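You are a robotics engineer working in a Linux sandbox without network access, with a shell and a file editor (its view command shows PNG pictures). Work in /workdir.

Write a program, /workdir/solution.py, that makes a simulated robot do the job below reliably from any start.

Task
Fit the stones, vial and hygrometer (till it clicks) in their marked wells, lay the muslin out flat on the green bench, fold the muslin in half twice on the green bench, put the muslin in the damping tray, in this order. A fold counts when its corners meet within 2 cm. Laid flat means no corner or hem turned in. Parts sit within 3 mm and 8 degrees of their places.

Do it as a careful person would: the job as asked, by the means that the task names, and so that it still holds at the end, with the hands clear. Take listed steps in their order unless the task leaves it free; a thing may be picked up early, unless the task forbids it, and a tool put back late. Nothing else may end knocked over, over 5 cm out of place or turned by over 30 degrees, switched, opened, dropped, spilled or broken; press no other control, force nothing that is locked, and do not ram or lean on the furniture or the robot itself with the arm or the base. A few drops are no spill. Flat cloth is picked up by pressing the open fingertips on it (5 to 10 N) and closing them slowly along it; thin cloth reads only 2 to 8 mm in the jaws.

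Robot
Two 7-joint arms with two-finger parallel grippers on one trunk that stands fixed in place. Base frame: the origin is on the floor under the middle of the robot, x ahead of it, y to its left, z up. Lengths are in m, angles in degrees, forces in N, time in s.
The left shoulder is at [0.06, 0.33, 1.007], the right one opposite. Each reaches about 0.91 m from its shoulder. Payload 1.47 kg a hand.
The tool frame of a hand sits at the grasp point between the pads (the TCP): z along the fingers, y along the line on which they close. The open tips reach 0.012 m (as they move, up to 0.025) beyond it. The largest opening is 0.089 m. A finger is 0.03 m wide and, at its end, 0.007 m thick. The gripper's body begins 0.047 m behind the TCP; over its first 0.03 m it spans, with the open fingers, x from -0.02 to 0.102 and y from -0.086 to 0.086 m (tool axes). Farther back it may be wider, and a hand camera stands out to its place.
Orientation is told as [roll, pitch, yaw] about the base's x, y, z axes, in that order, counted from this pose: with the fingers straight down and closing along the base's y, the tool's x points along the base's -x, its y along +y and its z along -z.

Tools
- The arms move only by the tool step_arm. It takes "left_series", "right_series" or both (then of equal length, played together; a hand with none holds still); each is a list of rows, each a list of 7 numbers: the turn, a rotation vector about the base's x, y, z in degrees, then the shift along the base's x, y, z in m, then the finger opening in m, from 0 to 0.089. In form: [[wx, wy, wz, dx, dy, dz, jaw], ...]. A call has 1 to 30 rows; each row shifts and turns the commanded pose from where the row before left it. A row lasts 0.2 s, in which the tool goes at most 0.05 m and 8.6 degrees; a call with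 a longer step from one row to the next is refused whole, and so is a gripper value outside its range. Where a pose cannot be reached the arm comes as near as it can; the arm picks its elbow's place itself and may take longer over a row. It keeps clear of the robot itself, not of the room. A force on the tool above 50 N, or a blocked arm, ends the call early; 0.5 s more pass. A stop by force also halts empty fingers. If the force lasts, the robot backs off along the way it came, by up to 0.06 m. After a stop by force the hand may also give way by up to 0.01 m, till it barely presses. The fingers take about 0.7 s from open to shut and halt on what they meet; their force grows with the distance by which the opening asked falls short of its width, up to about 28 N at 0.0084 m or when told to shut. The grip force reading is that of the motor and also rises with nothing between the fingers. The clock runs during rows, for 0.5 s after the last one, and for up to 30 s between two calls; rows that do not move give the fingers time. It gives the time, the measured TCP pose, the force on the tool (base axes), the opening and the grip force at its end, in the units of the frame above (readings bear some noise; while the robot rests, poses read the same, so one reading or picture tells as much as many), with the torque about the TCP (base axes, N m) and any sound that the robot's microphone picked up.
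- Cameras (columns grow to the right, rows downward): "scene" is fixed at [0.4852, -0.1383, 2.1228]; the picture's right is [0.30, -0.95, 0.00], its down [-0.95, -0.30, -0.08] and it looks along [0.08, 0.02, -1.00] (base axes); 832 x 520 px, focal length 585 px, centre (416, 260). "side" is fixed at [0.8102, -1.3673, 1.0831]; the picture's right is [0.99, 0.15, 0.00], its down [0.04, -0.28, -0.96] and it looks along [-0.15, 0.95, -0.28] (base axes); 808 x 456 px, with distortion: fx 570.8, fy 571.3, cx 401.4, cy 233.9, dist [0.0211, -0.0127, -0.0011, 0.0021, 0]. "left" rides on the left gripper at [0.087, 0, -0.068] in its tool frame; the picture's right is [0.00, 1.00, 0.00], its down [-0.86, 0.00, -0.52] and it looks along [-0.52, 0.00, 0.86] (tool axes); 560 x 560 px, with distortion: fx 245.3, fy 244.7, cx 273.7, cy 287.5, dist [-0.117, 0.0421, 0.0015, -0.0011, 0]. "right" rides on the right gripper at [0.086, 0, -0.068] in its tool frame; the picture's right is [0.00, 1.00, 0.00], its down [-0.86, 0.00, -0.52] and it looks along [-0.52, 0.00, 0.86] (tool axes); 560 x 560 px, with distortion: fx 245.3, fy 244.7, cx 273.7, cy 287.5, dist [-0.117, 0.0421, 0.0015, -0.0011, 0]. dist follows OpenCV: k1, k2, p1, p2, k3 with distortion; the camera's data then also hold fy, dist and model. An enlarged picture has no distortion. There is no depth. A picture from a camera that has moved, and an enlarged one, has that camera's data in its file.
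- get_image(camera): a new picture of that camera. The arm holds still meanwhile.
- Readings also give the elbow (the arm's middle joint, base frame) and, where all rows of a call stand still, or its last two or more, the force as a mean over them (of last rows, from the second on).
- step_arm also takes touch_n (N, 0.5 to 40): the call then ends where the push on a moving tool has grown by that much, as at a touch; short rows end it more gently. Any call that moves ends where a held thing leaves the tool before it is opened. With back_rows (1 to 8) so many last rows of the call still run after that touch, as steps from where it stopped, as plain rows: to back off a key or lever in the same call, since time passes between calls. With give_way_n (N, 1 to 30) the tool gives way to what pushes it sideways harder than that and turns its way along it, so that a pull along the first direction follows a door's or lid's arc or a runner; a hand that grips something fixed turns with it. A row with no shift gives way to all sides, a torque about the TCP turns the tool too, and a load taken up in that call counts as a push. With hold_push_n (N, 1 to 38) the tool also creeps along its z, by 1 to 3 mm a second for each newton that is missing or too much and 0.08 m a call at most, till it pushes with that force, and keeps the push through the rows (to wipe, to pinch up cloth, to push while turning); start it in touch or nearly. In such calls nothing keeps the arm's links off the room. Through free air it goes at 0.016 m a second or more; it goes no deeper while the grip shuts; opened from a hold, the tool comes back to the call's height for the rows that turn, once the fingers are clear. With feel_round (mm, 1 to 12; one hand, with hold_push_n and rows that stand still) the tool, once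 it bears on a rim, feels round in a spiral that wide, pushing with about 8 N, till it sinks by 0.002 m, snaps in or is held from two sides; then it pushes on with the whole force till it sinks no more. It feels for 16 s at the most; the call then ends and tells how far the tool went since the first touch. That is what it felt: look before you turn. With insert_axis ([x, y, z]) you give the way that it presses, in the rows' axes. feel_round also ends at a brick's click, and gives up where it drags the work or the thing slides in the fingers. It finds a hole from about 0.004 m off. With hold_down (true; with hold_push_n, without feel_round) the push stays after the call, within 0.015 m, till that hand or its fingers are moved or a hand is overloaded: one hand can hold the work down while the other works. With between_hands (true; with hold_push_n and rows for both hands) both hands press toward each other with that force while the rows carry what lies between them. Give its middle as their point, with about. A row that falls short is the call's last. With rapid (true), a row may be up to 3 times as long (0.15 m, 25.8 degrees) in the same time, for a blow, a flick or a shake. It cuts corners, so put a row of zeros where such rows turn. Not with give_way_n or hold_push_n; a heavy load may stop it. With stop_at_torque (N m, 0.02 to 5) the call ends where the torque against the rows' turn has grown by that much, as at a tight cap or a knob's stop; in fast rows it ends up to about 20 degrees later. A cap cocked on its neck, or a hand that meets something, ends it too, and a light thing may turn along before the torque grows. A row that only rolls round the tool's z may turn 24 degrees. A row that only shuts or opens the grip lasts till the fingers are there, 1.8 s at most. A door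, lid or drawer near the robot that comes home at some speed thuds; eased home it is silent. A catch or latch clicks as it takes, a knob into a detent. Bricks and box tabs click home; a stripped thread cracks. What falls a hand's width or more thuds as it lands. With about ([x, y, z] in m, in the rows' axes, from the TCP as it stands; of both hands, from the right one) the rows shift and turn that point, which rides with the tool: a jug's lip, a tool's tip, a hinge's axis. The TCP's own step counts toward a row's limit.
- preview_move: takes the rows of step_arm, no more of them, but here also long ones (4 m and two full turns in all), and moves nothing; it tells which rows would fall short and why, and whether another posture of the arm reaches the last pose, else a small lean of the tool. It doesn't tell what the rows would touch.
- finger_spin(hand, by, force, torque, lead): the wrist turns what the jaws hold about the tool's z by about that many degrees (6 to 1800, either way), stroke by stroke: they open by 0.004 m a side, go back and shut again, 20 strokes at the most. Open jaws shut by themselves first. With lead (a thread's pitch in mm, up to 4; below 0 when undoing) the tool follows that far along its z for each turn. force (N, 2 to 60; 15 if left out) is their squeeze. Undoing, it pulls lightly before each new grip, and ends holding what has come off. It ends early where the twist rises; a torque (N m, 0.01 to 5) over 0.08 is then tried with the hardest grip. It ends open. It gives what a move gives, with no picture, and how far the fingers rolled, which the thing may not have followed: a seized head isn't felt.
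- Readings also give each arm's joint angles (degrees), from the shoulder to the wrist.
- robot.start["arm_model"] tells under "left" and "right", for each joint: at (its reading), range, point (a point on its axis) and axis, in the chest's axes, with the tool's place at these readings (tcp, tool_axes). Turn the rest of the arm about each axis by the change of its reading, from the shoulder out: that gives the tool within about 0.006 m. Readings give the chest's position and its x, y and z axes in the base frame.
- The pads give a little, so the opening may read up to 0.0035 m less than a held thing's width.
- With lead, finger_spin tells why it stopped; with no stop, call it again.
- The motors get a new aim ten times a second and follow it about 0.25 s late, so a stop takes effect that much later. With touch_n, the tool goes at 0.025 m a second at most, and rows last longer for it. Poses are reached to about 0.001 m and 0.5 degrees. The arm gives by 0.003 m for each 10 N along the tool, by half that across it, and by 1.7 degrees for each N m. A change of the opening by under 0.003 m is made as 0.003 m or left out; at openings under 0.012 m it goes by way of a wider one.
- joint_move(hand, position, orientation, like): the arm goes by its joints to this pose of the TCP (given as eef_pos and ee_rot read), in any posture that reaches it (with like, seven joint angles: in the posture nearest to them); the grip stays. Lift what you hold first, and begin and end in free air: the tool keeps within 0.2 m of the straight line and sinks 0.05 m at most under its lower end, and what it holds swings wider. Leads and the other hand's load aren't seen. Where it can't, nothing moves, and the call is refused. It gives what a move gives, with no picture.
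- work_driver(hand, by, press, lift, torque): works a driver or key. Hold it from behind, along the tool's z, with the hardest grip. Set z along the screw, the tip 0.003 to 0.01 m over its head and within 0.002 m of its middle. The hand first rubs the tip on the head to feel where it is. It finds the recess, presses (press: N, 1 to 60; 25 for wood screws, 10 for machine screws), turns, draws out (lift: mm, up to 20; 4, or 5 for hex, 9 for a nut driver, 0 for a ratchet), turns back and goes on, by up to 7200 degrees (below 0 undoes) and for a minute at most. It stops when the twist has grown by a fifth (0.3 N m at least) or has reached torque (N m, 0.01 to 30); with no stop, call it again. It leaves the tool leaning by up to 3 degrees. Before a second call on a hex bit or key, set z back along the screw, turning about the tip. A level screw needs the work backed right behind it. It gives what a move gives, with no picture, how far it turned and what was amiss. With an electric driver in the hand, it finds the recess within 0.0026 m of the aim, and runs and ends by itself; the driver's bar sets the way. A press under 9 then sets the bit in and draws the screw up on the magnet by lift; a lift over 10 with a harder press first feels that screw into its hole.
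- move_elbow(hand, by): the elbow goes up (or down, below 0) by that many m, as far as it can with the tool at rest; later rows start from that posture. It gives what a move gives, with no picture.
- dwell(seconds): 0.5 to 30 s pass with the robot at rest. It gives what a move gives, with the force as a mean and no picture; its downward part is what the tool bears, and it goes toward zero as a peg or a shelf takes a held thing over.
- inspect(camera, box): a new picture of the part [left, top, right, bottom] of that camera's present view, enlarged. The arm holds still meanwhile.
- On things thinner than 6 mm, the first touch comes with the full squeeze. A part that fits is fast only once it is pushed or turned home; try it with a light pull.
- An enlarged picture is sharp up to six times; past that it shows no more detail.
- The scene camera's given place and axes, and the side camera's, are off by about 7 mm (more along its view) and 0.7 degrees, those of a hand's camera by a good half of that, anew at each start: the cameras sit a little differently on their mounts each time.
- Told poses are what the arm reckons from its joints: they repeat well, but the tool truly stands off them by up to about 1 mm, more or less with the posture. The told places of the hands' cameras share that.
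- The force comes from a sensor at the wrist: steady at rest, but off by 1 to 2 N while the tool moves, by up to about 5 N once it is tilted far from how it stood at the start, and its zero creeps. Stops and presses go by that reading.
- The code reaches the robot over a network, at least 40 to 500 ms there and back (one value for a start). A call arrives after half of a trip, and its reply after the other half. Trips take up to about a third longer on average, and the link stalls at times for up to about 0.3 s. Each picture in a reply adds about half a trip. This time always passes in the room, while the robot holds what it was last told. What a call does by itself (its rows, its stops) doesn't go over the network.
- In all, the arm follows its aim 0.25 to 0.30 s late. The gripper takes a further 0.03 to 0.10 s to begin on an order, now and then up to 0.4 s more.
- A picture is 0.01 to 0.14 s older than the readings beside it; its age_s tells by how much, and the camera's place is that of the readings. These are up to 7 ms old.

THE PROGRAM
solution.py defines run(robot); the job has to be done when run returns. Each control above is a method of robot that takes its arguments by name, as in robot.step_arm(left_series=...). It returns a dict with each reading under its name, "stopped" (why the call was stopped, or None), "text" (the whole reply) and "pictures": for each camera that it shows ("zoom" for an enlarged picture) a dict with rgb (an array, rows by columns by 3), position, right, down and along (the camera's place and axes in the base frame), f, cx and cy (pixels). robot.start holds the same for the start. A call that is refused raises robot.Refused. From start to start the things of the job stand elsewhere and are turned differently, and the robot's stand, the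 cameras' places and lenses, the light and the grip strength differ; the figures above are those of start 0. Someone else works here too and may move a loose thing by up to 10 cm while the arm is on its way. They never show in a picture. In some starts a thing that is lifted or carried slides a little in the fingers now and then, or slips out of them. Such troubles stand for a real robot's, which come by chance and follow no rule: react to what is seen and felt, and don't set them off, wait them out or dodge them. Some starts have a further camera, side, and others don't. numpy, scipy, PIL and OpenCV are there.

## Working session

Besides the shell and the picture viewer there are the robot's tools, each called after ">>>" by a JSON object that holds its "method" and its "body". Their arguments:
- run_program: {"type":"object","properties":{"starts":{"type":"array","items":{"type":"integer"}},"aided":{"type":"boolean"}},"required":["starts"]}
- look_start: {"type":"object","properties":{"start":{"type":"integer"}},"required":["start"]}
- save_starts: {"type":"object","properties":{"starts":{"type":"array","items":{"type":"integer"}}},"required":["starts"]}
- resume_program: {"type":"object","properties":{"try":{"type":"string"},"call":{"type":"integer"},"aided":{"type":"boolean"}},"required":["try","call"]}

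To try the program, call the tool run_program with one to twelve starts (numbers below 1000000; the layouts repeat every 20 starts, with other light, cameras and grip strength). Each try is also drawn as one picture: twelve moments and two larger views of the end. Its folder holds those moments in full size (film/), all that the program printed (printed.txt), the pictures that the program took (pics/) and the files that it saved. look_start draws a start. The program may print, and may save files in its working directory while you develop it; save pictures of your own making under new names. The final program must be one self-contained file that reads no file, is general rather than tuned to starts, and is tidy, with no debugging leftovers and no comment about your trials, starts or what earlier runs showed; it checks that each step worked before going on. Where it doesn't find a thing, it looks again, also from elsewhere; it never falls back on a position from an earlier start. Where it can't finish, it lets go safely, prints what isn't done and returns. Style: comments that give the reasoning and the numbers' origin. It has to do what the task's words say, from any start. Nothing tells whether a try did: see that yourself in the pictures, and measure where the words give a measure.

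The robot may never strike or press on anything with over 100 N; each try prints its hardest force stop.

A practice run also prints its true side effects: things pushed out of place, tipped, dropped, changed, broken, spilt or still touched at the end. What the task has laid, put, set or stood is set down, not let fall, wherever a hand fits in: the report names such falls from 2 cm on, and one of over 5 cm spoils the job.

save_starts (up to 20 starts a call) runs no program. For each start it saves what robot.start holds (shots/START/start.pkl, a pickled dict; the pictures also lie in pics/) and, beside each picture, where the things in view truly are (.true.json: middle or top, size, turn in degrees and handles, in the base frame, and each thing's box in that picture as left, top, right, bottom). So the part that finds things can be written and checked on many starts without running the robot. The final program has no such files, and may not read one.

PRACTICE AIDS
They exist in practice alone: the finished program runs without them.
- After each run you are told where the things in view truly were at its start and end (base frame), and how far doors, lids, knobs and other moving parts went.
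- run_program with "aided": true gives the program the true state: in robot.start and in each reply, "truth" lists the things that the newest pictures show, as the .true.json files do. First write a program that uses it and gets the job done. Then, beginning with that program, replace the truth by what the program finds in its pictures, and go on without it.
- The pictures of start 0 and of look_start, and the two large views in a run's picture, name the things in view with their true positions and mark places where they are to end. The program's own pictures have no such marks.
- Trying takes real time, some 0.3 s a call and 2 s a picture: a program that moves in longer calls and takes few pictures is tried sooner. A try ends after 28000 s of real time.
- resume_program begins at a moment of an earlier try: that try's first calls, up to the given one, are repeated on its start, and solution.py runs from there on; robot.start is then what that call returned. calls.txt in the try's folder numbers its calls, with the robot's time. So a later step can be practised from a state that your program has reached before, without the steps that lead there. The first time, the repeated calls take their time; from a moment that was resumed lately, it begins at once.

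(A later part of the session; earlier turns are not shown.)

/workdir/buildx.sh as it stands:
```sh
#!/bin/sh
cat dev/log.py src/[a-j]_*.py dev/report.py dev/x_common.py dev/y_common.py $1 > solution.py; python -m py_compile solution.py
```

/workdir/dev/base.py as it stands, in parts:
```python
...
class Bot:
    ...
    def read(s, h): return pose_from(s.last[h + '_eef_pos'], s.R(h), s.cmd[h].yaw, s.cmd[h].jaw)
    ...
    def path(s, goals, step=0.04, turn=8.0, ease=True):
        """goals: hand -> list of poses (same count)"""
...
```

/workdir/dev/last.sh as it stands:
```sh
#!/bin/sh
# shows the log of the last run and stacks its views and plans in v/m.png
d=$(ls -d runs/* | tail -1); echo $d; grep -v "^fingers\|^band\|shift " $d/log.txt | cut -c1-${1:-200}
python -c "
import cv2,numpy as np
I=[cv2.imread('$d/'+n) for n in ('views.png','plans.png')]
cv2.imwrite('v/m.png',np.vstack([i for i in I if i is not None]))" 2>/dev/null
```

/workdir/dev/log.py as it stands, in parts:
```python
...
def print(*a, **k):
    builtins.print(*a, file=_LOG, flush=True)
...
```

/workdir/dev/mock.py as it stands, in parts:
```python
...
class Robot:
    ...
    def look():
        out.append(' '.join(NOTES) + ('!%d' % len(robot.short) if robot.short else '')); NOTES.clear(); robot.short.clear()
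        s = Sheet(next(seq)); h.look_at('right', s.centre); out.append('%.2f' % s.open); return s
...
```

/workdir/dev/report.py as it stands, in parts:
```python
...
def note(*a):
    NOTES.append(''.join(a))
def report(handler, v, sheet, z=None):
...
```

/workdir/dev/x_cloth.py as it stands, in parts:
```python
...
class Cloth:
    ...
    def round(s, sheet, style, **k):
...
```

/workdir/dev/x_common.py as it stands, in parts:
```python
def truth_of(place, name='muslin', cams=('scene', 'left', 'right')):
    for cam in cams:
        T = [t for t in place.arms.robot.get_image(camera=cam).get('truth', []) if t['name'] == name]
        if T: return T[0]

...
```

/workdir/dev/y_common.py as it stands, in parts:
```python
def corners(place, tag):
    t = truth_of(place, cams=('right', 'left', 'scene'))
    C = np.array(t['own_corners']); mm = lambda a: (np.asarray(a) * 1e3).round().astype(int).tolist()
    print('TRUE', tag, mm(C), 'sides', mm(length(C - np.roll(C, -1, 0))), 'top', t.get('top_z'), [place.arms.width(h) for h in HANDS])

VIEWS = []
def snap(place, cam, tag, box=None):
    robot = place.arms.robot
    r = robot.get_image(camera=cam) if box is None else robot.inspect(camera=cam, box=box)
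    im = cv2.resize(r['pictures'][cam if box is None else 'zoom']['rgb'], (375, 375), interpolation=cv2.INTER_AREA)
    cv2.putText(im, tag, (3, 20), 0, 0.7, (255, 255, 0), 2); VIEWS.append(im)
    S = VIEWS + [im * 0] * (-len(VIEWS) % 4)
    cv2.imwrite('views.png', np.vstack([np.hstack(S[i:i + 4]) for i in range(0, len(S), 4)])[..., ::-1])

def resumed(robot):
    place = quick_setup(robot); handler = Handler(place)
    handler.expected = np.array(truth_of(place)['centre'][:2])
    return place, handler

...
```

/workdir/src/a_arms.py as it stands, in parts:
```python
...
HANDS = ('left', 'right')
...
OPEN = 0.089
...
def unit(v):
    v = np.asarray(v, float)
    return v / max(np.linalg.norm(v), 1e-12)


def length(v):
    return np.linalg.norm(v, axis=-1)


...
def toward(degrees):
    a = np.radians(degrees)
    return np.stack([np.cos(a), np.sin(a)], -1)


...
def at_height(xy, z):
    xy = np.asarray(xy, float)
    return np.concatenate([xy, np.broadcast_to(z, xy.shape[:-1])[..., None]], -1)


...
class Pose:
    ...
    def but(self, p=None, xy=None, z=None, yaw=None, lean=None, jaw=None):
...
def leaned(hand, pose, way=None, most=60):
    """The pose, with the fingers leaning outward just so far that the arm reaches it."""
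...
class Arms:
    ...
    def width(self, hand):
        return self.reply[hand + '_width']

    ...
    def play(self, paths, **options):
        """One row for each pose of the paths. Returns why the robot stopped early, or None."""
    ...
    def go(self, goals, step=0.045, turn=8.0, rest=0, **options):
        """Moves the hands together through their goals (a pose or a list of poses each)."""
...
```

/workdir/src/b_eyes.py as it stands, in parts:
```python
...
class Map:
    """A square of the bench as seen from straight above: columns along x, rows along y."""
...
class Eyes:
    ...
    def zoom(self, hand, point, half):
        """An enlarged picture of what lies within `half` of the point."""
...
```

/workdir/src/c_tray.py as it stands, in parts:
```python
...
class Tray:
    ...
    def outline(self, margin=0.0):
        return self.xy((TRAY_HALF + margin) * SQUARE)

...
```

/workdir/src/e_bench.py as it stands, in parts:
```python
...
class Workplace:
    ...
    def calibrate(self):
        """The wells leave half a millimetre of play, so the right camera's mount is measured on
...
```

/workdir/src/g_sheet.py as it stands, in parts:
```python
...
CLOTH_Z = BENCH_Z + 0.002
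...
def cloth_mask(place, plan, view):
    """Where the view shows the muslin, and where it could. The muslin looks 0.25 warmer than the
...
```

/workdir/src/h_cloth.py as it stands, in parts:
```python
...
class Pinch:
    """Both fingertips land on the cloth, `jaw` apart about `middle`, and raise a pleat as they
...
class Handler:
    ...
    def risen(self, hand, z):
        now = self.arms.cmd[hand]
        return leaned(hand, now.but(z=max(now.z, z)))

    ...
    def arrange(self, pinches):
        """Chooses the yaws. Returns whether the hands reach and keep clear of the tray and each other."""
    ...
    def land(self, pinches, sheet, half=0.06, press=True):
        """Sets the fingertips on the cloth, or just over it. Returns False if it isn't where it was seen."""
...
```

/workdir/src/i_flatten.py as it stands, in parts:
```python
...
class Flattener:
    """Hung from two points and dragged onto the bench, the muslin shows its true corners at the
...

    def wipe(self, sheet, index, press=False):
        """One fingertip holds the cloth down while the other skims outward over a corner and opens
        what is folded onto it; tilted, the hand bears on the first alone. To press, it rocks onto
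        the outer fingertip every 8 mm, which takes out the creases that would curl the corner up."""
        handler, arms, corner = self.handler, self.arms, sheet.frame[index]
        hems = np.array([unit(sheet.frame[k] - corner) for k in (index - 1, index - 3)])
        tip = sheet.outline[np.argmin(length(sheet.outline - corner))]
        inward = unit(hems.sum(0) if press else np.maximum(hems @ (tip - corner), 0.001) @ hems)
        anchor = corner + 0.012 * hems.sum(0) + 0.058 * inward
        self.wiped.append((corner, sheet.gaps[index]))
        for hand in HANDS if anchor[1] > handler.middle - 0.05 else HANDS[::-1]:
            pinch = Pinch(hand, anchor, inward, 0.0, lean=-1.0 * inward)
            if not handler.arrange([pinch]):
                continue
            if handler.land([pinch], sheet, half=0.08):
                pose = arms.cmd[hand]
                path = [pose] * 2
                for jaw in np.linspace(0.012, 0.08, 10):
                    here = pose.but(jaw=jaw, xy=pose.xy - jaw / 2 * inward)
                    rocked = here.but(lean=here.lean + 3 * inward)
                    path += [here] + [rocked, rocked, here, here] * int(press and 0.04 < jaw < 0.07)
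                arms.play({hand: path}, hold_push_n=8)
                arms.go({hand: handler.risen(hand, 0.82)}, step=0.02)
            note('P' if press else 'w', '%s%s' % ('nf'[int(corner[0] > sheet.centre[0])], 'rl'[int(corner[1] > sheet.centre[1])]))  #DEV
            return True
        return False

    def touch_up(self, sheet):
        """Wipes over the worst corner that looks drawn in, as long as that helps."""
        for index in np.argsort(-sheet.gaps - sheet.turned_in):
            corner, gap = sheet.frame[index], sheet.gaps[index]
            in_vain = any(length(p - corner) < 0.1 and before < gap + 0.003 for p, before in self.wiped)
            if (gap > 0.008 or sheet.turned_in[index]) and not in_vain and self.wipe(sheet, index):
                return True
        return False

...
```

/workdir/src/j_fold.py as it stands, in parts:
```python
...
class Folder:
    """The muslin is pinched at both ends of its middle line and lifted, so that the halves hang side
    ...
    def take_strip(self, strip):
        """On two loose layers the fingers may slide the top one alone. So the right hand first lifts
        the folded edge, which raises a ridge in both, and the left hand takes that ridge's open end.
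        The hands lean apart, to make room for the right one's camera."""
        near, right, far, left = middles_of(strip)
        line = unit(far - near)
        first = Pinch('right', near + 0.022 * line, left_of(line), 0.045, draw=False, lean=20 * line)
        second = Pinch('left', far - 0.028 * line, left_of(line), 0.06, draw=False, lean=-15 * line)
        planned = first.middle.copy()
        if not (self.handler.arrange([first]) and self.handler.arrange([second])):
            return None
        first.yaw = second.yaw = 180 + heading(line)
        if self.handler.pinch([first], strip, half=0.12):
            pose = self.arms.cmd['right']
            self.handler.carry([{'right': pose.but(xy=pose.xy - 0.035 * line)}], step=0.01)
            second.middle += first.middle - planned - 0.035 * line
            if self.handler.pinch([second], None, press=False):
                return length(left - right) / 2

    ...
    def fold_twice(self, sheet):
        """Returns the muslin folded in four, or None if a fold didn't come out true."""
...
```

View /workdir/v/m.png

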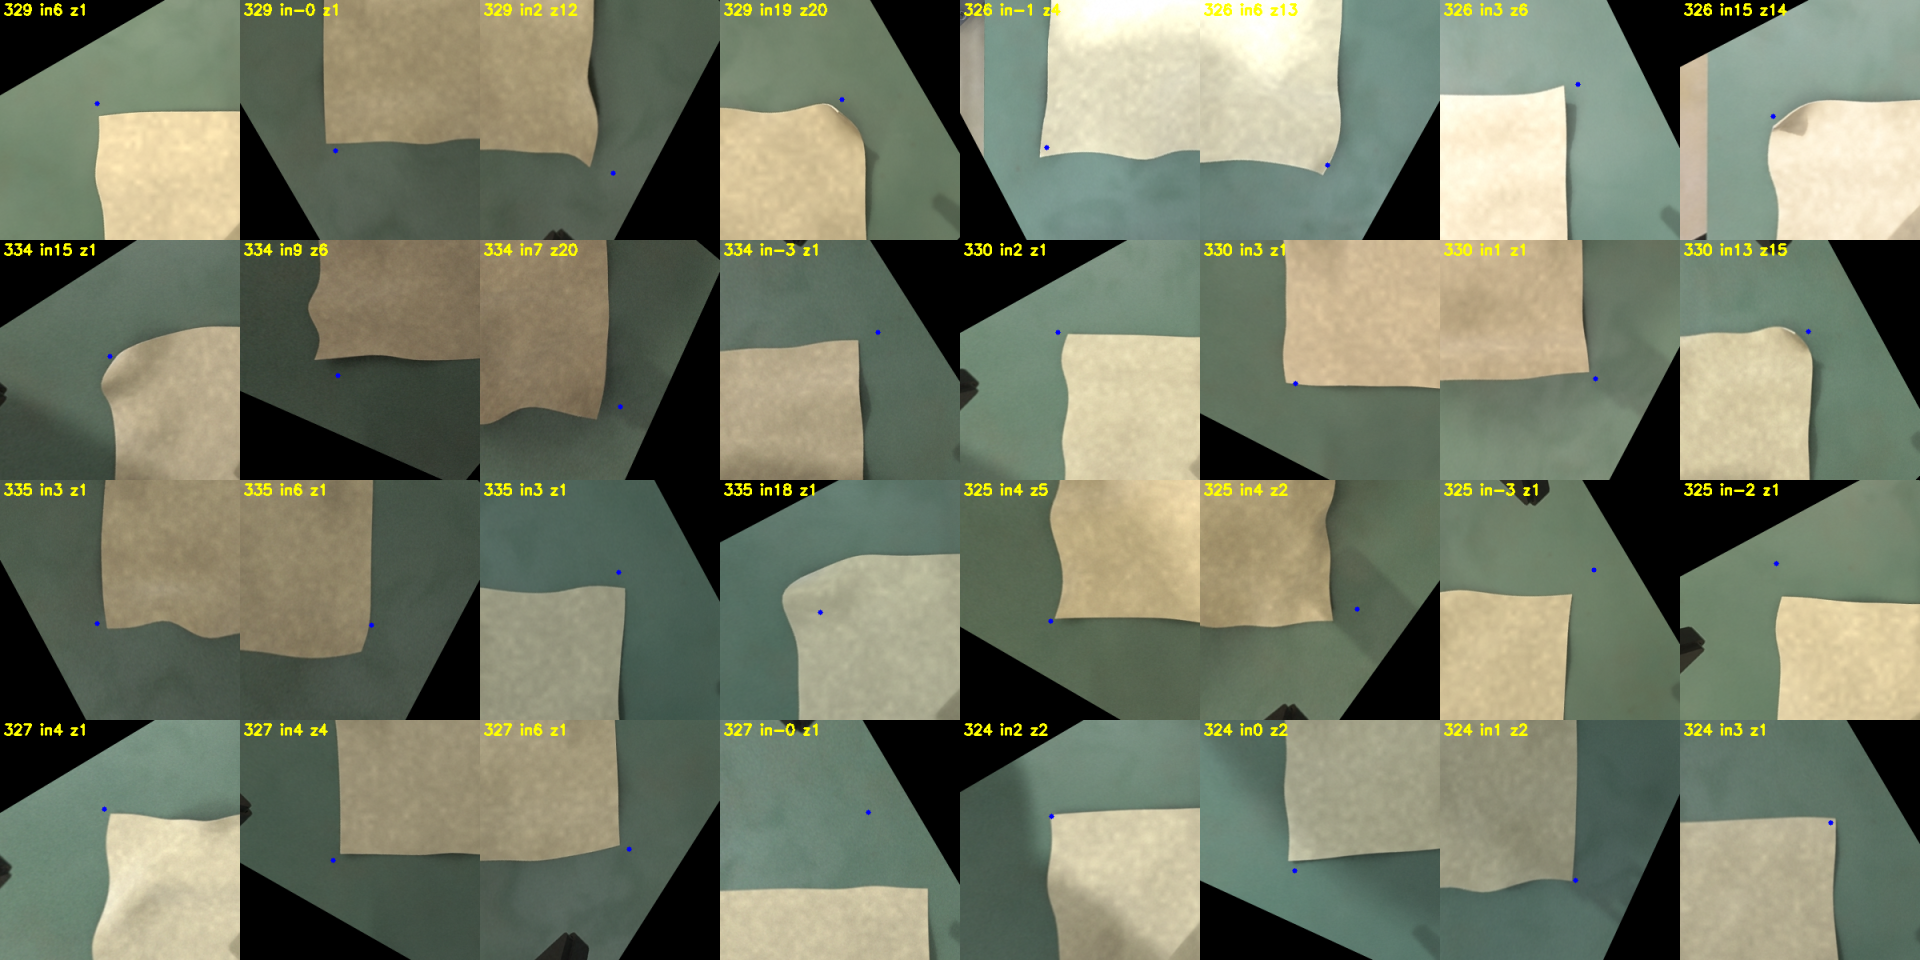

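```bash
cd /workdir; cp -r src src_bak4; python - <<'EOF'
import re
s = open('src/i_flatten.py').read()
a = s.index("    def wipe(self, sheet, index, press=False):"); b = s.index("    def touch_up(self, sheet):")
new = '''    def stroke(self, sheet, start, inward, moves):
        """Sets the shut fingertips down at `start` and presses them outward through the moves: how
        far the inner finger has slid, the opening, and the tilt in degrees. At -1 the hand bears on
        the inner fingertip alone, at 2 on the outer one. Returns the hand, if it has done so."""
        handler, arms = self.handler, self.arms
        for hand in HANDS if start[1] > handler.middle - 0.05 else HANDS[::-1]:
            pinch = Pinch(hand, start, inward, 0.0, lean=-inward)
            if handler.arrange([pinch]):
                if not handler.land([pinch], sheet, half=0.08):
                    return None
                pose = arms.cmd[hand]
                arms.play({hand: [pose] * 2 + [pose.but(jaw=jaw, xy=pose.xy - (slid + jaw / 2) * inward,
                                                        lean=pose.lean + (tilt + 1) * inward)
                                               for slid, jaw, tilt in moves]}, hold_push_n=8)
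                arms.go({hand: handler.risen(hand, 0.86)}, step=0.025)
                return hand
        return None

    def wipe(self, sheet, index, press=False):
        """One fingertip holds the cloth down while the other skims outward over a corner and opens
        what is folded onto it. To press, the hand rocks onto the outer fingertip every 8 mm, which
        drives out the ripples."""
        corner = sheet.frame[index]
        hems = np.array([unit(sheet.frame[k] - corner) for k in (index - 1, index - 3)])
        tip = sheet.outline[np.argmin(length(sheet.outline - corner))]
        inward = unit(hems.sum(0) if press else np.maximum(hems @ (tip - corner), 0.001) @ hems)
        self.wiped.append((corner, sheet.gaps[index]))
        moves = [(0, jaw, tilt) for jaw in np.linspace(0.012, 0.08, 10)
                 for tilt in ((-1, 2, 2, -1, -1) if press and 0.04 < jaw < 0.07 else (-1,))]
        note('P' if press else 'w', '%s%s' % ('nf'[int(corner[0] > sheet.centre[0])], 'rl'[int(corner[1] > sheet.centre[1])]))  #DEV
        return self.stroke(sheet, corner + 0.012 * hems.sum(0) + 0.058 * inward, inward, moves)

    def see_tip(self, hand, corner, inward):
        """Two close pictures from 0.09 m apart give the place and height of the corner's tip. Also
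        returns how blunt it is: the area of its last 8 mm, as a multiple of a right angle's."""
        arms, plan, seen = self.arms, Map(corner, 0.06, 0.0005), []
        pose = arms.cmd[hand].but(xy=corner + 0.03 * inward, z=0.86, lean=(0, 0), jaw=OPEN)
        for aside in (0, 0.09):
            arms.go({hand: leaned(hand, pose.but(xy=pose.xy + aside * toward(pose.yaw)))})
            view = self.handler.eyes.zoom(hand, at_height(corner, CLOTH_Z), 0.07)
            cloth = plan.places[cloth_mask(self.handler.place, plan, view)[0]]
            if not len(cloth):
                return corner, 0.0, np.inf
            depth = cloth @ inward - np.min(cloth @ inward)
            tip = cloth[depth < 0.001].mean(0)
            seen.append((tip, (view.at[:2] - tip) / (view.at[2] - CLOTH_Z), np.sum(depth < 0.008) * (plan.cell / 0.008) ** 2))
        (first, slope, blunt), (second, slope_2, blunt_2) = seen
        height = (second - first) @ (slope - slope_2) / length(slope - slope_2) ** 2
        print('   tip h%.0f blunt %.2f %.2f' % (height * 1e3, blunt, blunt_2), true_tip(self.handler, corner, second + height * slope_2))  #DEV
        return second + height * slope_2, height, max(blunt, blunt_2)

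    def bend_back(self, corner, inward, span, shut):
        """A crease that curls a corner up yields only if it is bent the other way. So the outer
        fingertip smooths the corner down and holds its last 6 mm, while the inner one pushes up a
        ridge from `span` away, and draws it flat again."""
        moves = [(0.012 * part, max(span * part, 0.012), -1) for part in np.linspace(0.2, 1, 5)] + [(0.012, span, 0)] * 3
        jaws = [*np.linspace(span, max(shut, 0.012), 4)[1:], shut, shut, *np.linspace(0.014, span + 0.012, 6)]
        moves += [(0.012 + span - jaw, jaw, 0) for jaw in jaws]
        note('T')  #DEV
        return self.stroke(None, corner + (0.018 + span) * inward, inward, moves)

'''
open('src/i_flatten.py', 'w').write(s[:a] + new + s[b:])
open('dev/report.py', 'a').write('''
def true_tip(handler, corner, seen):
    T = [t for t in handler.eyes.truth or [] if t['name'] == 'muslin' and 'own_corners' in t]
    if not T: return ''
    C = np.array(T[0]['own_corners']); q = C[np.argmin(length(C[:, :2] - corner))]
    return 'true z%.0f in%.0f err %s' % (1e3 * (q[2] - 0.73), 1e3 * (q[:2] - corner) @ unit(C[:, :2].mean(0) - corner), (1e3 * (seen - q[:2])).round())
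''')
EOF
cat > dev/z3.py <<'EOF'

def run(robot):
    import traceback
    try:
        place, handler = resumed(robot)
        place.calibrate() if 0 else None
        f = Flattener(handler)
        sheet = handler.look(); corners(place, 'start')
        for w, hand, plan in (([1, 1], 'left', [(0.022, 0.0), (0.036, 0.0)]), ([1, -1], 'right', [(0.036, 0.012), (0.022, 0.0)])):
            index = int(np.argmax(sheet.frame @ w)); corner = sheet.frame[index]; inward = unit(sheet.centre - corner)
            hand = f.wipe(sheet, index); f.see_tip(hand, corner, inward); snap(place, hand, 'before', [190, 60, 360, 230])
            for span, shut in plan:
                print('tent', span, shut)
                f.bend_back(corner, inward, span, shut); f.see_tip(hand, corner, inward); snap(place, hand, 'tent %s %s' % (span, shut), [190, 60, 360, 230])
            print('press')
            f.wipe(sheet, index, True); f.see_tip(hand, corner, inward); snap(place, hand, 'pressed', [190, 60, 360, 230])
        handler.look()
    except Exception:
        print(traceback.format_exc())
EOF
./buildx.sh dev/z3.py
```

```text
(no output)
```

>>> {"method": "resume_program", "body": {"try": "039_start329", "call": 334, "aided": true}}

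```text
start 329: the program ran to its end; ended at 692 s after 93 calls; force stops 0; side effects: none; picture: runs/042_start329/film.png
truly, at the start (base frame, m): damping tray middle [0.467, -0.307, 0.745], turned 57.0 degrees; clay stone middle [0.531, -0.412, 0.749], turned -123.0 degrees; clay stone middle [0.473, -0.375, 0.749], turned -123.0 degrees; clay stone middle [0.416, -0.339, 0.749], turned -123.0 degrees; water vial middle [0.497, -0.26, 0.774], turned -123.0 degrees; hygrometer middle [0.581, -0.314, 0.748], turned 57.0 degrees; muslin middle [0.578, 0.359, 0.75], its own corners [[0.61, 0.372, 0.731], [0.69, 0.347, 0.747], [0.519, 0.392, 0.748], [0.473, 0.418, 0.731]], 20% lying open; green bench top [0.63, -0.13, 0.73], turned -90.0 degrees; damper top [0.504, -0.33, 0.737], turned 57.0 degrees
truly, at the end (base frame, m): damping tray middle [0.468, -0.307, 0.745], turned 57.0 degrees; clay stone middle [0.353, -0.243, 0.749], turned -123.0 degrees; clay stone middle [0.329, -0.28, 0.749], turned -118.0 degrees; clay stone middle [0.305, -0.317, 0.749], turned -123.0 degrees; water vial middle [0.376, -0.207, 0.774], turned -133.0 degrees; hygrometer middle [0.405, -0.162, 0.748], turned 53.0 degrees; muslin middle [0.559, 0.146, 0.732], its own corners [[0.736, -0.022, 0.74], [0.41, -0.041, 0.731], [0.379, 0.312, 0.731], [0.698, 0.319, 0.748]], 97% lying open; green bench top [0.63, -0.13, 0.73], turned -90.0 degrees; damper top [0.504, -0.33, 0.737], turned 57.0 degrees
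```

```bash
cd /workdir; dev/last.sh
```

```text
runs/042_start329
LOOK 1  t574 a1.01 1.0 size [336, 330, 356, 350] gaps [0, 0, 2, 3] skew [3, 11, 2, 1] dent 2 z 19 true [327, 332, 342, 354, 470, 488]
TRUE start [[655, -33, 741], [323, -38, 731], [314, 316, 731], [640, 309, 749]] sides [332, 354, 327, 342] top 0.749 [0.0885, 0.0888]
   tip h9 blunt 3.65 3.49 true z19 in11 err [4. 1.]
tent 0.022 0.0
   tip h10 blunt 2.98 2.82 true z18 in-10 err [2. 1.]
tent 0.036 0.0
   tip h13 blunt 2.44 2.41 true z18 in-37 err [2. 1.]
press
   tip h13 blunt 2.43 2.52 true z18 in-37 err [2. 2.]
   tip h6 blunt 1.31 0.77 true z11 in17 err [-1.  2.]
tent 0.036 0.012
   tip h10 blunt 1.39 0.88 true z13 in-3 err [-0.  2.]
tent 0.022 0.0
   tip h4 blunt 0.90 1.03 true z11 in-21 err [-5.  2.]
press
   tip h1 blunt 1.21 1.13 true z10 in-34 err [-23.   0.]
LOOK 2 wfl T T Pfl wfr T T Pfr t691 a0.99 0.97 size [334, 327, 352, 349] gaps [0, 1, 0, 4] skew [3, 5, 1, 2] dent 4 z 18 true [320, 327, 343, 354, 461, 489]
```

View /workdir/v/m.png

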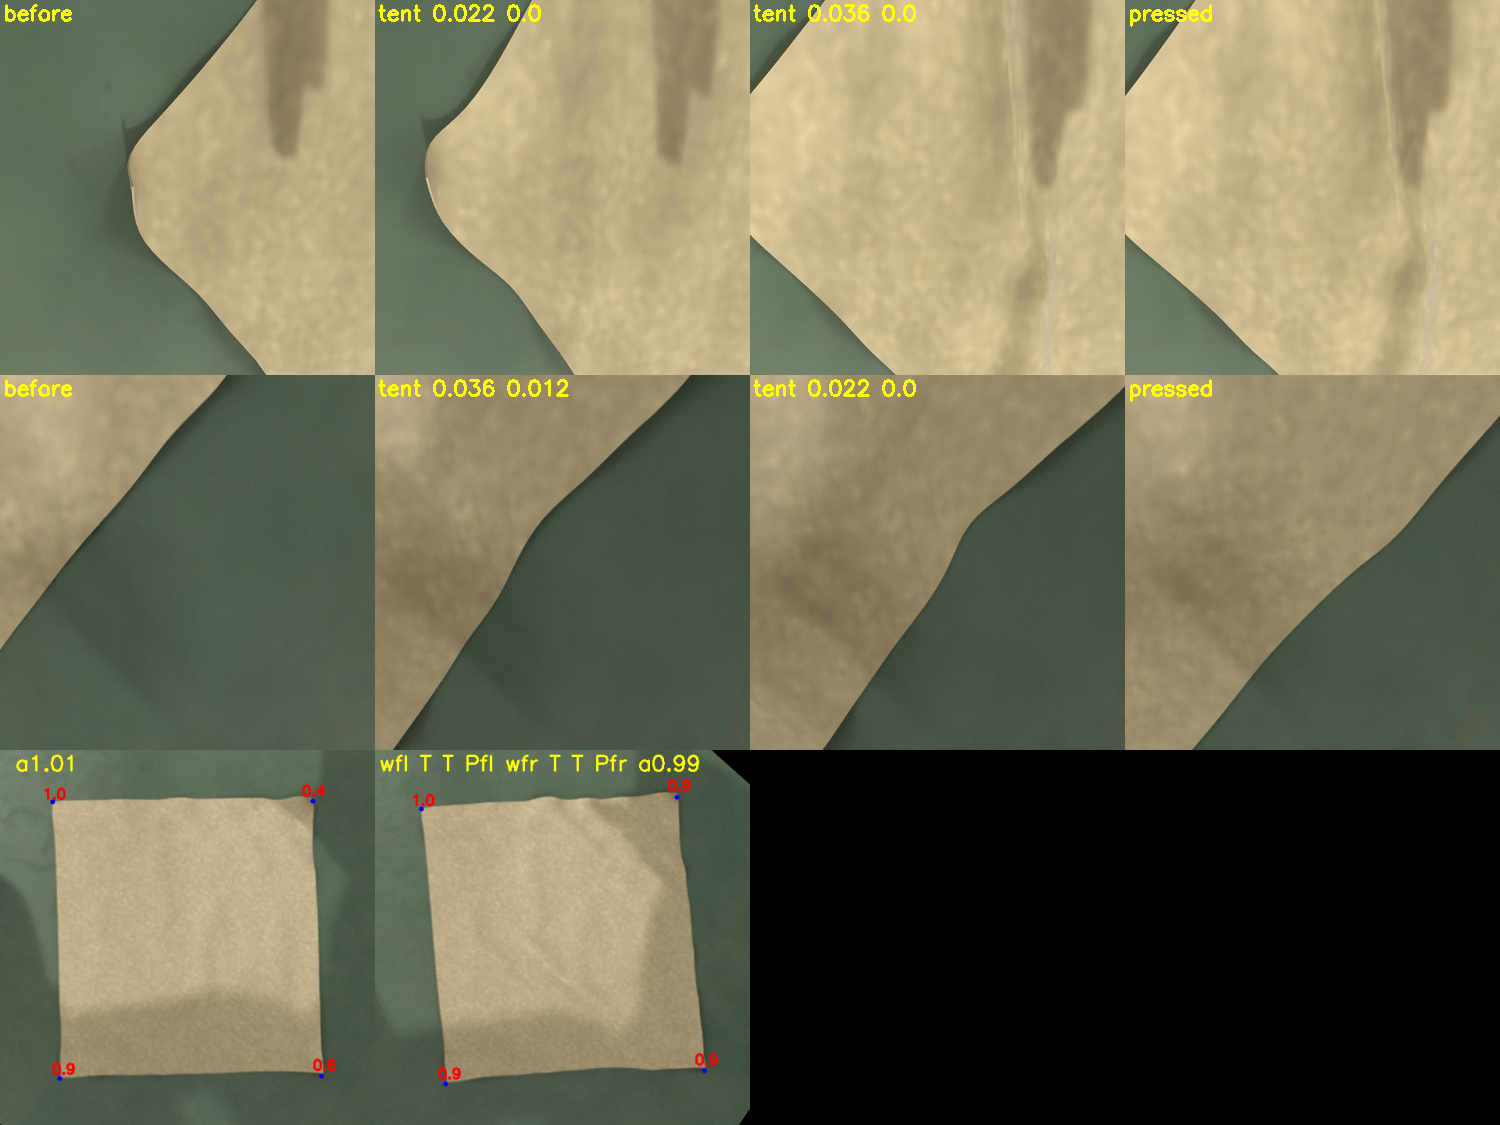

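```bash
cd /workdir; python - <<'EOF'
s = open('src/i_flatten.py').read()
a = s.index("    def bend_back("); b = s.index("    def touch_up(self, sheet):")
new = '''    def bend_back(self, sheet, index, span, shut):
        """A crease that curls a corner up yields only if it is bent the other way. So the outer
        fingertip smooths the corner down and holds its last 7 mm, while the inner one comes to
        `span` from it, pushes up a ridge between them and draws it flat again."""
        corner, wide = sheet.frame[index], 0.045
        inward = unit(sheet.centre - corner)
        held = [(wide, 3), (wide, 3), ((wide + span) / 2, 3), (span, 3), (span, 0), (span, 0)]
        held += [(jaw, 0) for jaw in (*np.linspace(span, max(shut, 0.012), 3)[1:], shut, shut, *np.linspace(0.014, wide, 6))]
        moves = [(0, jaw, -1) for jaw in np.linspace(0.012, wide, 5)] + [(wide - jaw, jaw, tilt) for jaw, tilt in held]
        note('T')  #DEV
        return self.stroke(sheet, corner + (wide + 0.007) * inward, inward, moves)

'''
open('src/i_flatten.py', 'w').write(s[:a] + new + s[b:])
EOF
cat > dev/z3.py <<'EOF'

def run(robot):
    import traceback
    try:
        place, handler = resumed(robot)
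        f = Flattener(handler); arms = place.arms
        play = arms.play
        def hooked(paths, **o):
            hand = next(iter(paths)); path = paths[hand]
            if o.get('hold_push_n') == 8 and len(path) < 26:
                off = np.zeros(3)
                for a, b, tag in ((0, 9, 'held'), (9, 13, 'span'), (13, 17, 'tent'), (17, 30, 'open')):
                    play({hand: [p.but(z=arms.cmd[hand].z) for p in path[a:b]]}, **o)
                    v = handler.eyes.look(hand, [215, 310, 335, 430]); C = np.array([t for t in handler.eyes.truth if t['name'] == 'muslin'][0]['own_corners'])
                    q = C[np.argmin(length(C[:, :2] - arms.cmd[hand].xy))]; print('     ', tag, ((q - arms.pose(hand).p) * 1e3).round()[:2], round(q[2] * 1e3 - 730), arms.width(hand))
                    im = cv2.resize(v.rgb, (375, 375)); cv2.putText(im, tag, (3, 20), 0, 0.7, (255, 255, 0), 2); VIEWS.append(im)
                    S = VIEWS + [im * 0] * (-len(VIEWS) % 4); cv2.imwrite('views.png', np.vstack([np.hstack(S[i:i + 4]) for i in range(0, len(S), 4)])[..., ::-1])
                return None
            return play(paths, **o)
        arms.play = hooked
        for w, span, shut in (([1, 1], 0.022, 0.0), ([1, -1], 0.036, 0.012), ([1, 1], 0.036, 0.0)):
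            sheet = handler.look()
            index = int(np.argmax(sheet.frame @ w)); corner = sheet.frame[index]; inward = unit(sheet.centre - corner)
            print('tent', span, shut)
            hand = f.bend_back(sheet, index, span, shut); f.see_tip(hand, corner, inward)
        handler.look()
    except Exception:
        print(traceback.format_exc())
EOF
./buildx.sh dev/z3.py
```

```text
(no output)
```

>>> {"method": "resume_program", "body": {"try": "039_start329", "call": 334, "aided": true}}

```text
start 329: the program ran to its end; ended at 649 s after 67 calls; force stops 0; side effects: none; picture: runs/043_start329/film.png
truly, at the start (base frame, m): damping tray middle [0.467, -0.307, 0.745], turned 57.0 degrees; clay stone middle [0.531, -0.412, 0.749], turned -123.0 degrees; clay stone middle [0.473, -0.375, 0.749], turned -123.0 degrees; clay stone middle [0.416, -0.339, 0.749], turned -123.0 degrees; water vial middle [0.497, -0.26, 0.774], turned -123.0 degrees; hygrometer middle [0.581, -0.314, 0.748], turned 57.0 degrees; muslin middle [0.578, 0.359, 0.75], its own corners [[0.61, 0.372, 0.731], [0.69, 0.347, 0.747], [0.519, 0.392, 0.748], [0.473, 0.418, 0.731]], 20% lying open; green bench top [0.63, -0.13, 0.73], turned -90.0 degrees; damper top [0.504, -0.33, 0.737], turned 57.0 degrees
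truly, at the end (base frame, m): damping tray middle [0.468, -0.307, 0.745], turned 57.0 degrees; clay stone middle [0.353, -0.243, 0.749], turned -123.0 degrees; clay stone middle [0.329, -0.28, 0.749], turned -118.0 degrees; clay stone middle [0.305, -0.317, 0.749], turned -123.0 degrees; water vial middle [0.376, -0.207, 0.774], turned -133.0 degrees; hygrometer middle [0.405, -0.162, 0.748], turned 53.0 degrees; muslin middle [0.553, 0.184, 0.732], its own corners [[0.721, 0.011, 0.739], [0.388, 0.006, 0.731], [0.383, 0.359, 0.731], [0.698, 0.343, 0.745]], 96% lying open; green bench top [0.63, -0.13, 0.73], turned -90.0 degrees; damper top [0.504, -0.33, 0.737], turned 57.0 degrees
```

```bash
cd /workdir; dev/last.sh
```

```text
runs/043_start329
LOOK 1  t574 a1.01 1.0 size [336, 330, 356, 349] gaps [1, 0, 2, 3] skew [2, 10, 2, 1] dent 2 z 19 true [327, 332, 342, 354, 470, 488]
tent 0.022 0.0
      held [23. 23.] 8 0.0456
      span [17. 17.] 9 0.0213
      tent [12. 12.] 9 0.0024
      open [28. 29.] 9 0.0453
   tip h11 blunt 2.18 2.06 true z15 in-22 err [1. 1.]
LOOK 2 T t599 a1.00 0.97 size [336, 326, 358, 347] gaps [1, 1, 4, 6] skew [3, 10, 7, 0] dent 9 z 15 true [320, 332, 338, 354, 464, 487]
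tent 0.036 0.012
      held [ 23. -32.] 0 0.0447
      span [ 22. -29.] 0 0.036
      tent [ 11. -18.] 0 0.0111
      open [ 27. -34.] 0 0.0447
   tip h3 blunt 1.15 1.18 true z7 in-14 err [-1.  2.]
LOOK 3 T t624 a0.99 0.96 size [332, 330, 354, 345] gaps [2, 3, 4, 3] skew [2, 11, 5, 0] dent 6 z 16 true [325, 329, 332, 352, 465, 481]
tent 0.036 0.0
      held [24. 22.] 9 0.0459
      span [24. 22.] 9 0.0369
      tent [15. 12.] 9 0.0021
      open [28. 28.] 9 0.0447
   tip h9 blunt 2.44 2.13 true z15 in-13 err [2. 1.]
LOOK 4 T t648 a0.99 0.96 size [340, 324, 359, 344] gaps [1, 5, 6, 7] skew [3, 9, 11, 3] dent 13 z 15 true [316, 333, 333, 353, 458, 485]
```

View /workdir/v/m.png

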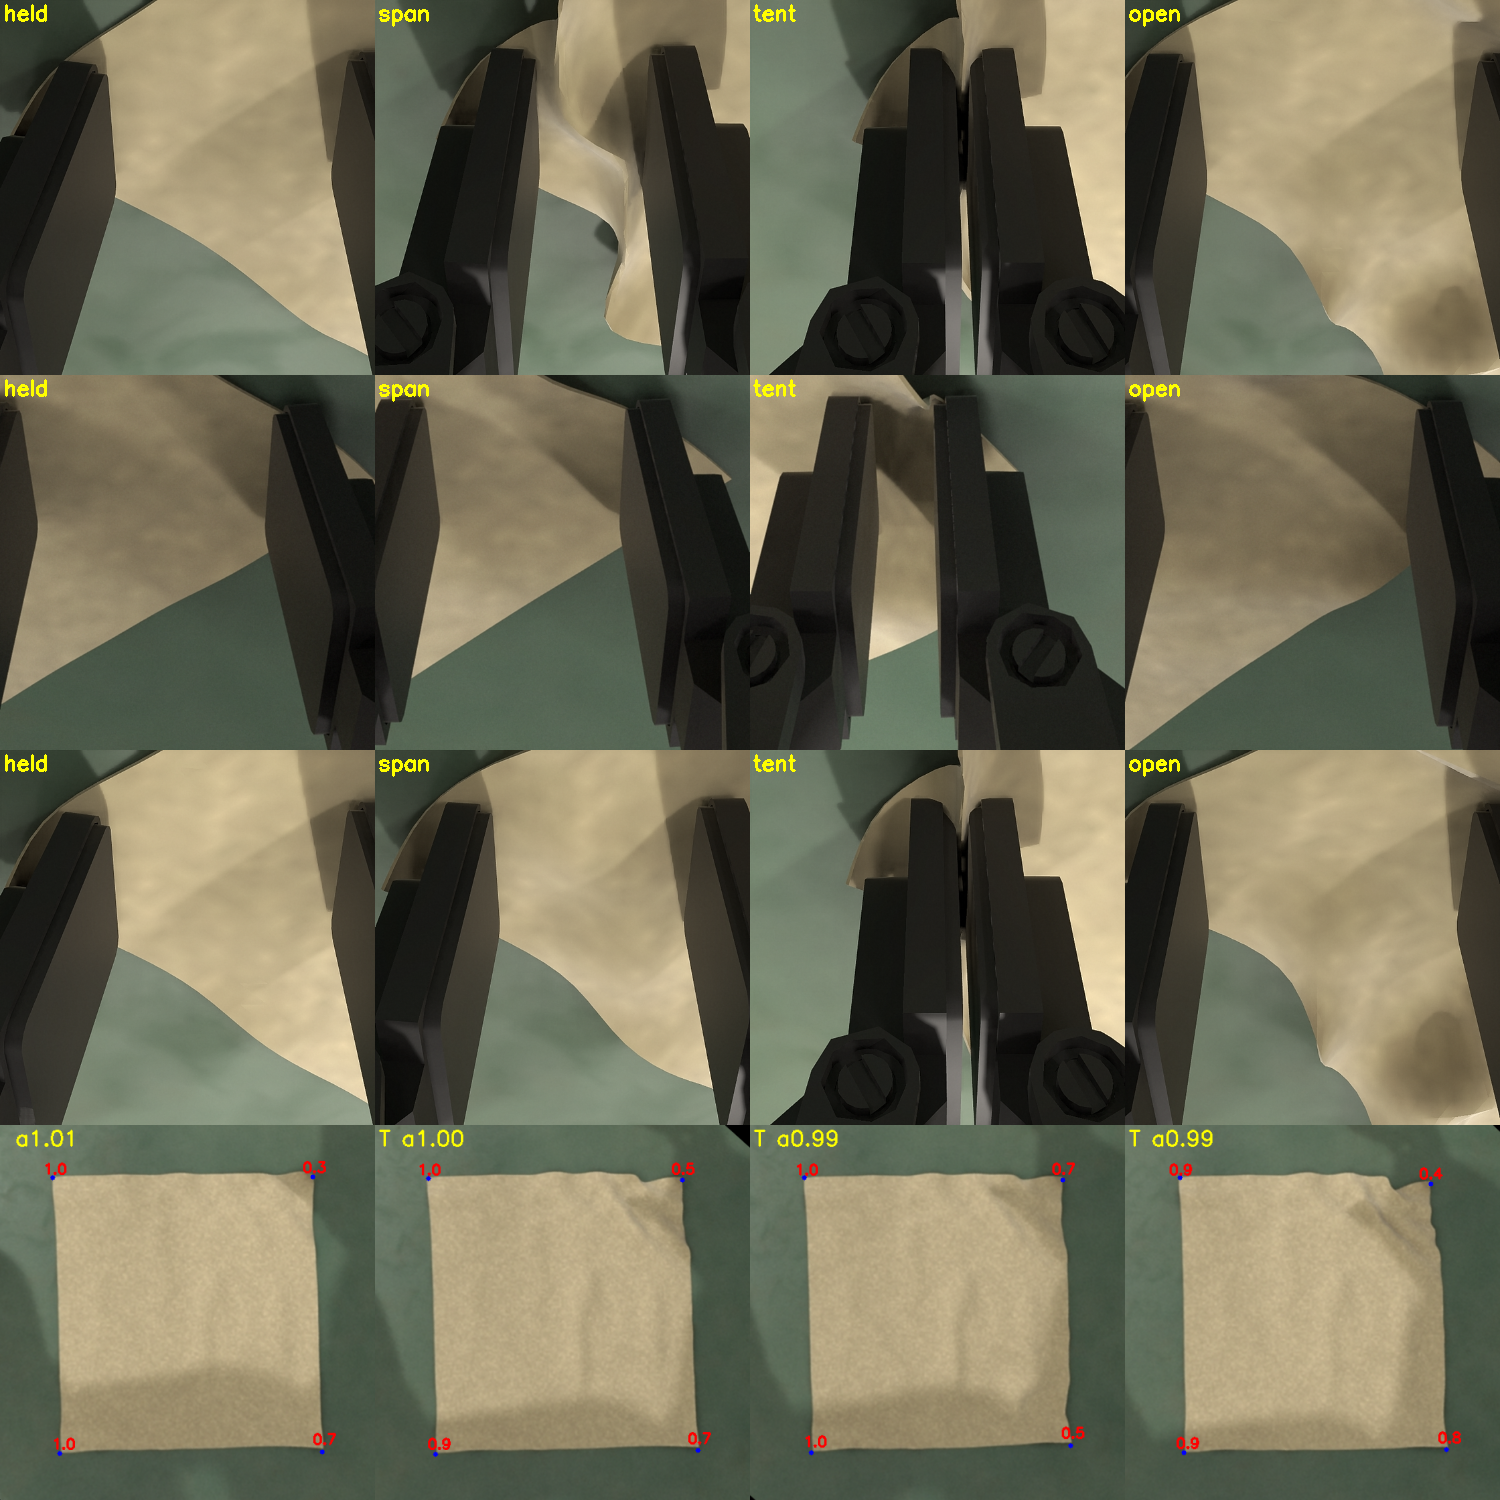

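```bash
cd /workdir; python - <<'EOF'
s = open('src/i_flatten.py').read()
a = s.index("    def stroke("); b = s.index("    def wipe(")
s = s[:a] + '''    def stroke(self, sheet, start, inward, moves):
        """Sets the inner fingertip down at `start` and presses through the moves: how far that finger
        has come outward, the opening, and the tilt in degrees. Tilted below 0 the hand bears on the
        inner fingertip alone, above 0 on the outer one. Returns the hand, if it has done so."""
        handler, arms = self.handler, self.arms
        _, first_jaw, first_tilt = moves[0]
        for hand in HANDS if start[1] > handler.middle - 0.05 else HANDS[::-1]:
            pinch = Pinch(hand, start - first_jaw / 2 * inward, inward, first_jaw, lean=first_tilt * inward)
            if handler.arrange([pinch]):
                if not handler.land([pinch], sheet, half=0.08):
                    return None
                pose = arms.cmd[hand]
                arms.play({hand: [pose] + [pose.but(jaw=jaw, xy=pose.xy - (slid + (jaw - first_jaw) / 2) * inward,
                                                    lean=pose.lean + (tilt - first_tilt) * inward)
                                           for slid, jaw, tilt in moves]}, hold_push_n=8)
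                arms.go({hand: handler.risen(hand, 0.86)}, step=0.025)
                return hand
        return None

''' + s[b:]
s = s.replace("moves = [(0, jaw, tilt) for jaw in np.linspace(0.012, 0.08, 10)", "moves = [(0, jaw, tilt) for jaw in (0, *np.linspace(0.012, 0.08, 10))")
a = s.index("    def bend_back("); b = s.index("    def touch_up(self, sheet):")
new = '''    def bend_back(self, sheet, index, span):
        """A crease that curls a corner up yields only if it is bent the other way. So the outer
        fingertip smooths the corner down and holds its last 5 mm, while the inner one comes to
        `span` from it, pushes up a pleat between them and draws it flat again."""
        corner, wide = sheet.frame[index], 0.052
        inward = unit(sheet.centre - corner)
        held = [(wide, 2), (wide, 5), (wide, 8), *((jaw, 8) for jaw in np.linspace(wide, span, 4)), (span, 4), (span, 0)]
        held += [(jaw, 0) for jaw in (span, (span + 0.012) / 2, 0.012, 0, 0, 0.014, (span + 0.014) / 2, span)]
        moves = [(0, jaw, -2) for jaw in np.linspace(0.024, wide, 5)] + [(wide - jaw, jaw, tilt) for jaw, tilt in held]
        note('T')  #DEV
        return self.stroke(sheet, corner + (wide + 0.005) * inward, inward, moves)

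'''
open('src/i_flatten.py', 'w').write(s[:a] + new + s[b:])
EOF
cat >> dev/y_common.py <<'EOF'

def rel(place, tag):
    """true corners in mm from their mean"""
    t = truth_of(place, cams=('right', 'left', 'scene')); C = np.array(t['own_corners'])
    print('REL', tag, ((C - [*C[:, :2].mean(0), 0.73]) * 1e3).round().astype(int).tolist(), 'spread', round(1e3 * max(length(a - b) for a in C for b in C)), [place.arms.width(h) for h in HANDS])

def watch_folds(place, handler):
    carry, pinch, let_go = handler.carry, handler.pinch, handler.let_go
    def wrap_(f, tag):
        def g(*a, **o):
            r = f(*a, **o); rel(place, tag); return r
        return g
    handler.carry, handler.pinch, handler.let_go = wrap_(carry, 'carried'), wrap_(pinch, 'pinched'), wrap_(let_go, 'let go')
EOF
cat > dev/z3.py <<'EOF'

def run(robot):
    import traceback
    try:
        place, handler = resumed(robot)
        f = Flattener(handler); arms = place.arms
        play = arms.play
        def hooked(paths, **o):
            hand = next(iter(paths)); path = paths[hand]
            if o.get('hold_push_n') == 8 and len(path) < 26:
                for a, b, tag in ((0, 7, 'held'), (7, 15, 'span'), (15, 20, 'tent'), (20, 30, 'open')):
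                    play({hand: [p.but(z=arms.cmd[hand].z) for p in path[a:b]]}, **o)
                    v = handler.eyes.look(hand, [215, 310, 335, 430]); C = np.array([t for t in handler.eyes.truth if t['name'] == 'muslin'][0]['own_corners'])
                    q = C[np.argmin(length(C[:, :2] - arms.cmd[hand].xy))]; print('     ', tag, ((q - arms.pose(hand).p) * 1e3).round()[:2], round(q[2] * 1e3 - 730), arms.width(hand))
                    im = cv2.resize(v.rgb, (375, 375)); cv2.putText(im, tag, (3, 20), 0, 0.7, (255, 255, 0), 2); VIEWS.append(im)
                    S = VIEWS + [im * 0] * (-len(VIEWS) % 4); cv2.imwrite('views.png', np.vstack([np.hstack(S[i:i + 4]) for i in range(0, len(S), 4)])[..., ::-1])
                return None
            return play(paths, **o)
        for w, span in (([1, 1], 0.024),):
            sheet = handler.look()
            index = int(np.argmax(sheet.frame @ w)); corner = sheet.frame[index]; inward = unit(sheet.centre - corner)
            print('tent', span)
            arms.play = hooked
            hand = f.bend_back(sheet, index, span); f.see_tip(hand, corner, inward)
            arms.play = play
            sheet = handler.look()
            index = int(np.argmax(sheet.frame @ w)); corner = sheet.frame[index]
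            hand = f.wipe(sheet, index, True); f.see_tip(hand, corner, inward)
        sheet = handler.look()
        watch_folds(place, handler)
        Folder(handler).fold_twice(sheet)
    except Exception:
        print(traceback.format_exc())
EOF
sed -i 's/near + 0.022 \* line/near + 0.015 * line/' src/j_fold.py
./buildx.sh dev/z3.py
```

```text
(no output)
```

>>> {"method": "resume_program", "body": {"try": "039_start329", "call": 334, "aided": true}}

```text
start 329: the program ran to its end; ended at 729 s after 85 calls; force stops 0; side effects: none; picture: runs/044_start329/film.png
truly, at the start (base frame, m): damping tray middle [0.467, -0.307, 0.745], turned 57.0 degrees; clay stone middle [0.531, -0.412, 0.749], turned -123.0 degrees; clay stone middle [0.473, -0.375, 0.749], turned -123.0 degrees; clay stone middle [0.416, -0.339, 0.749], turned -123.0 degrees; water vial middle [0.497, -0.26, 0.774], turned -123.0 degrees; hygrometer middle [0.581, -0.314, 0.748], turned 57.0 degrees; muslin middle [0.578, 0.359, 0.75], its own corners [[0.61, 0.372, 0.731], [0.69, 0.347, 0.747], [0.519, 0.392, 0.748], [0.473, 0.418, 0.731]], 20% lying open; green bench top [0.63, -0.13, 0.73], turned -90.0 degrees; damper top [0.504, -0.33, 0.737], turned 57.0 degrees
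truly, at the end (base frame, m): damping tray middle [0.468, -0.307, 0.745], turned 57.0 degrees; clay stone middle [0.353, -0.243, 0.749], turned -123.0 degrees; clay stone middle [0.329, -0.28, 0.749], turned -118.0 degrees; clay stone middle [0.305, -0.317, 0.749], turned -123.0 degrees; water vial middle [0.376, -0.207, 0.774], turned -133.0 degrees; hygrometer middle [0.405, -0.162, 0.748], turned 53.0 degrees; muslin middle [0.474, 0.167, 0.733], its own corners [[0.553, 0.252, 0.746], [0.558, 0.252, 0.734], [0.557, 0.25, 0.733], [0.542, 0.253, 0.731]], 26% lying open; green bench top [0.63, -0.13, 0.73], turned -90.0 degrees; damper top [0.504, -0.33, 0.737], turned 57.0 degrees
```

```bash
cd /workdir; dev/last.sh
```

```text
runs/044_start329
LOOK 1  t575 a1.01 1.0 size [336, 331, 356, 350] gaps [0, 0, 2, 3] skew [3, 11, 1, 1] dent 2 z 19 true [327, 332, 342, 354, 470, 488]
tent 0.024
      held [21. 20.] 0 0.0528
      span [11.  9.] 0 0.0231
      tent [5. 4.] 0 0.0021
      open [13. 12.] 0 0.0243
   tip h1 blunt 1.82 1.73 true z3 in-12 err [1. 1.]
LOOK 2 T t600 a1.00 0.98 size [336, 330, 356, 350] gaps [0, 0, 21, 3] skew [3, 10, 38, 1] dent 9 z 11 true [319, 332, 334, 353, 459, 487]
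   tip h3 blunt 1.66 1.65 true z6 in-9 err [1. 1.]
LOOK 3 Pfl t625 a1.01 0.99 size [335, 332, 355, 350] gaps [0, 0, 0, 2] skew [4, 8, 3, 1] dent 2 z 11 true [332, 333, 349, 355, 481, 487]
   widths [0.0021, 0.0021] [[0.514, 0.334], [0.522, 0.02]] [92, 92]
REL pinched [[148, -174, 11], [-138, -178, 1], [-149, 176, 1], [138, 176, 6]] spread 459 [0.0021, 0.0021]
REL carried [[25, -173, 7], [-6, -172, 1], [-22, 178, 1], [2, 166, 3]] spread 353 [0.0021, 0.0021]
REL carried [[0, -179, 13], [3, -176, 1], [-1, 182, 1], [-1, 172, 7]] spread 361 [0.0021, 0.0021]
REL let go [[0, -178, 13], [3, -175, 1], [-1, 182, 1], [-1, 172, 7]] spread 360 [0.0492, 0.0489]
   unwind left [-147.4, -44.0, 84.5, 102.6, -135.9, -85.2, 110.0]
   unwind right [134.4, -36.6, -61.3, 106.2, -41.4, 74.8, 29.0]
LOOK 4 fold1 t670 a0.52 0.5 size [170, 168, 355, 361] gaps [0, 3, 5, 0] skew [2, 4, 4, 10] dent 2 z 13 true [12, 13, 347, 350, 357, 360]
   excess [[5.0, 2.0], [2.0, 8.0]] slack 0.03
   widths [0.0039] [[0.397, 0.149]] [181]
REL pinched [[-3, -173, 13], [2, -172, 1], [1, 178, 1], [1, 168, 7]] spread 351 [0.0876, 0.0039]
REL carried [[-2, -154, 13], [2, -151, 1], [0, 157, 1], [-2, 147, 7]] spread 311 [0.0876, 0.0039]
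   widths [0.0036] [[0.488, 0.15]] [181]
REL pinched [[1, -134, 14], [3, -134, 1], [0, 138, 1], [-2, 128, 7]] spread 272 [0.0036, 0.0039]
REL carried [[22, -4, 14], [8, 1, 6], [-9, 3, 6], [-21, 0, 21]] spread 44 [0.0036, 0.0024]
REL carried [[1, 0, 15], [6, 0, 4], [4, -2, 3], [-10, 1, 1]] spread 18 [0.0039, 0.0024]
REL let go [[1, 0, 16], [6, 0, 4], [5, -2, 3], [-10, 1, 1]] spread 19 [0.0639, 0.0489]
LOOK 5 fold2 t729 a0.27 0.26 size [171, 171, 181, 183] gaps [3, 4, 2, 2] skew [0, 0, 3, 3] dent 1 z 16 true [2, 13, 14, 15, 16, 19]
   excess [[5.0, 5.0], [6.0, 6.0]] slack 0.03
```

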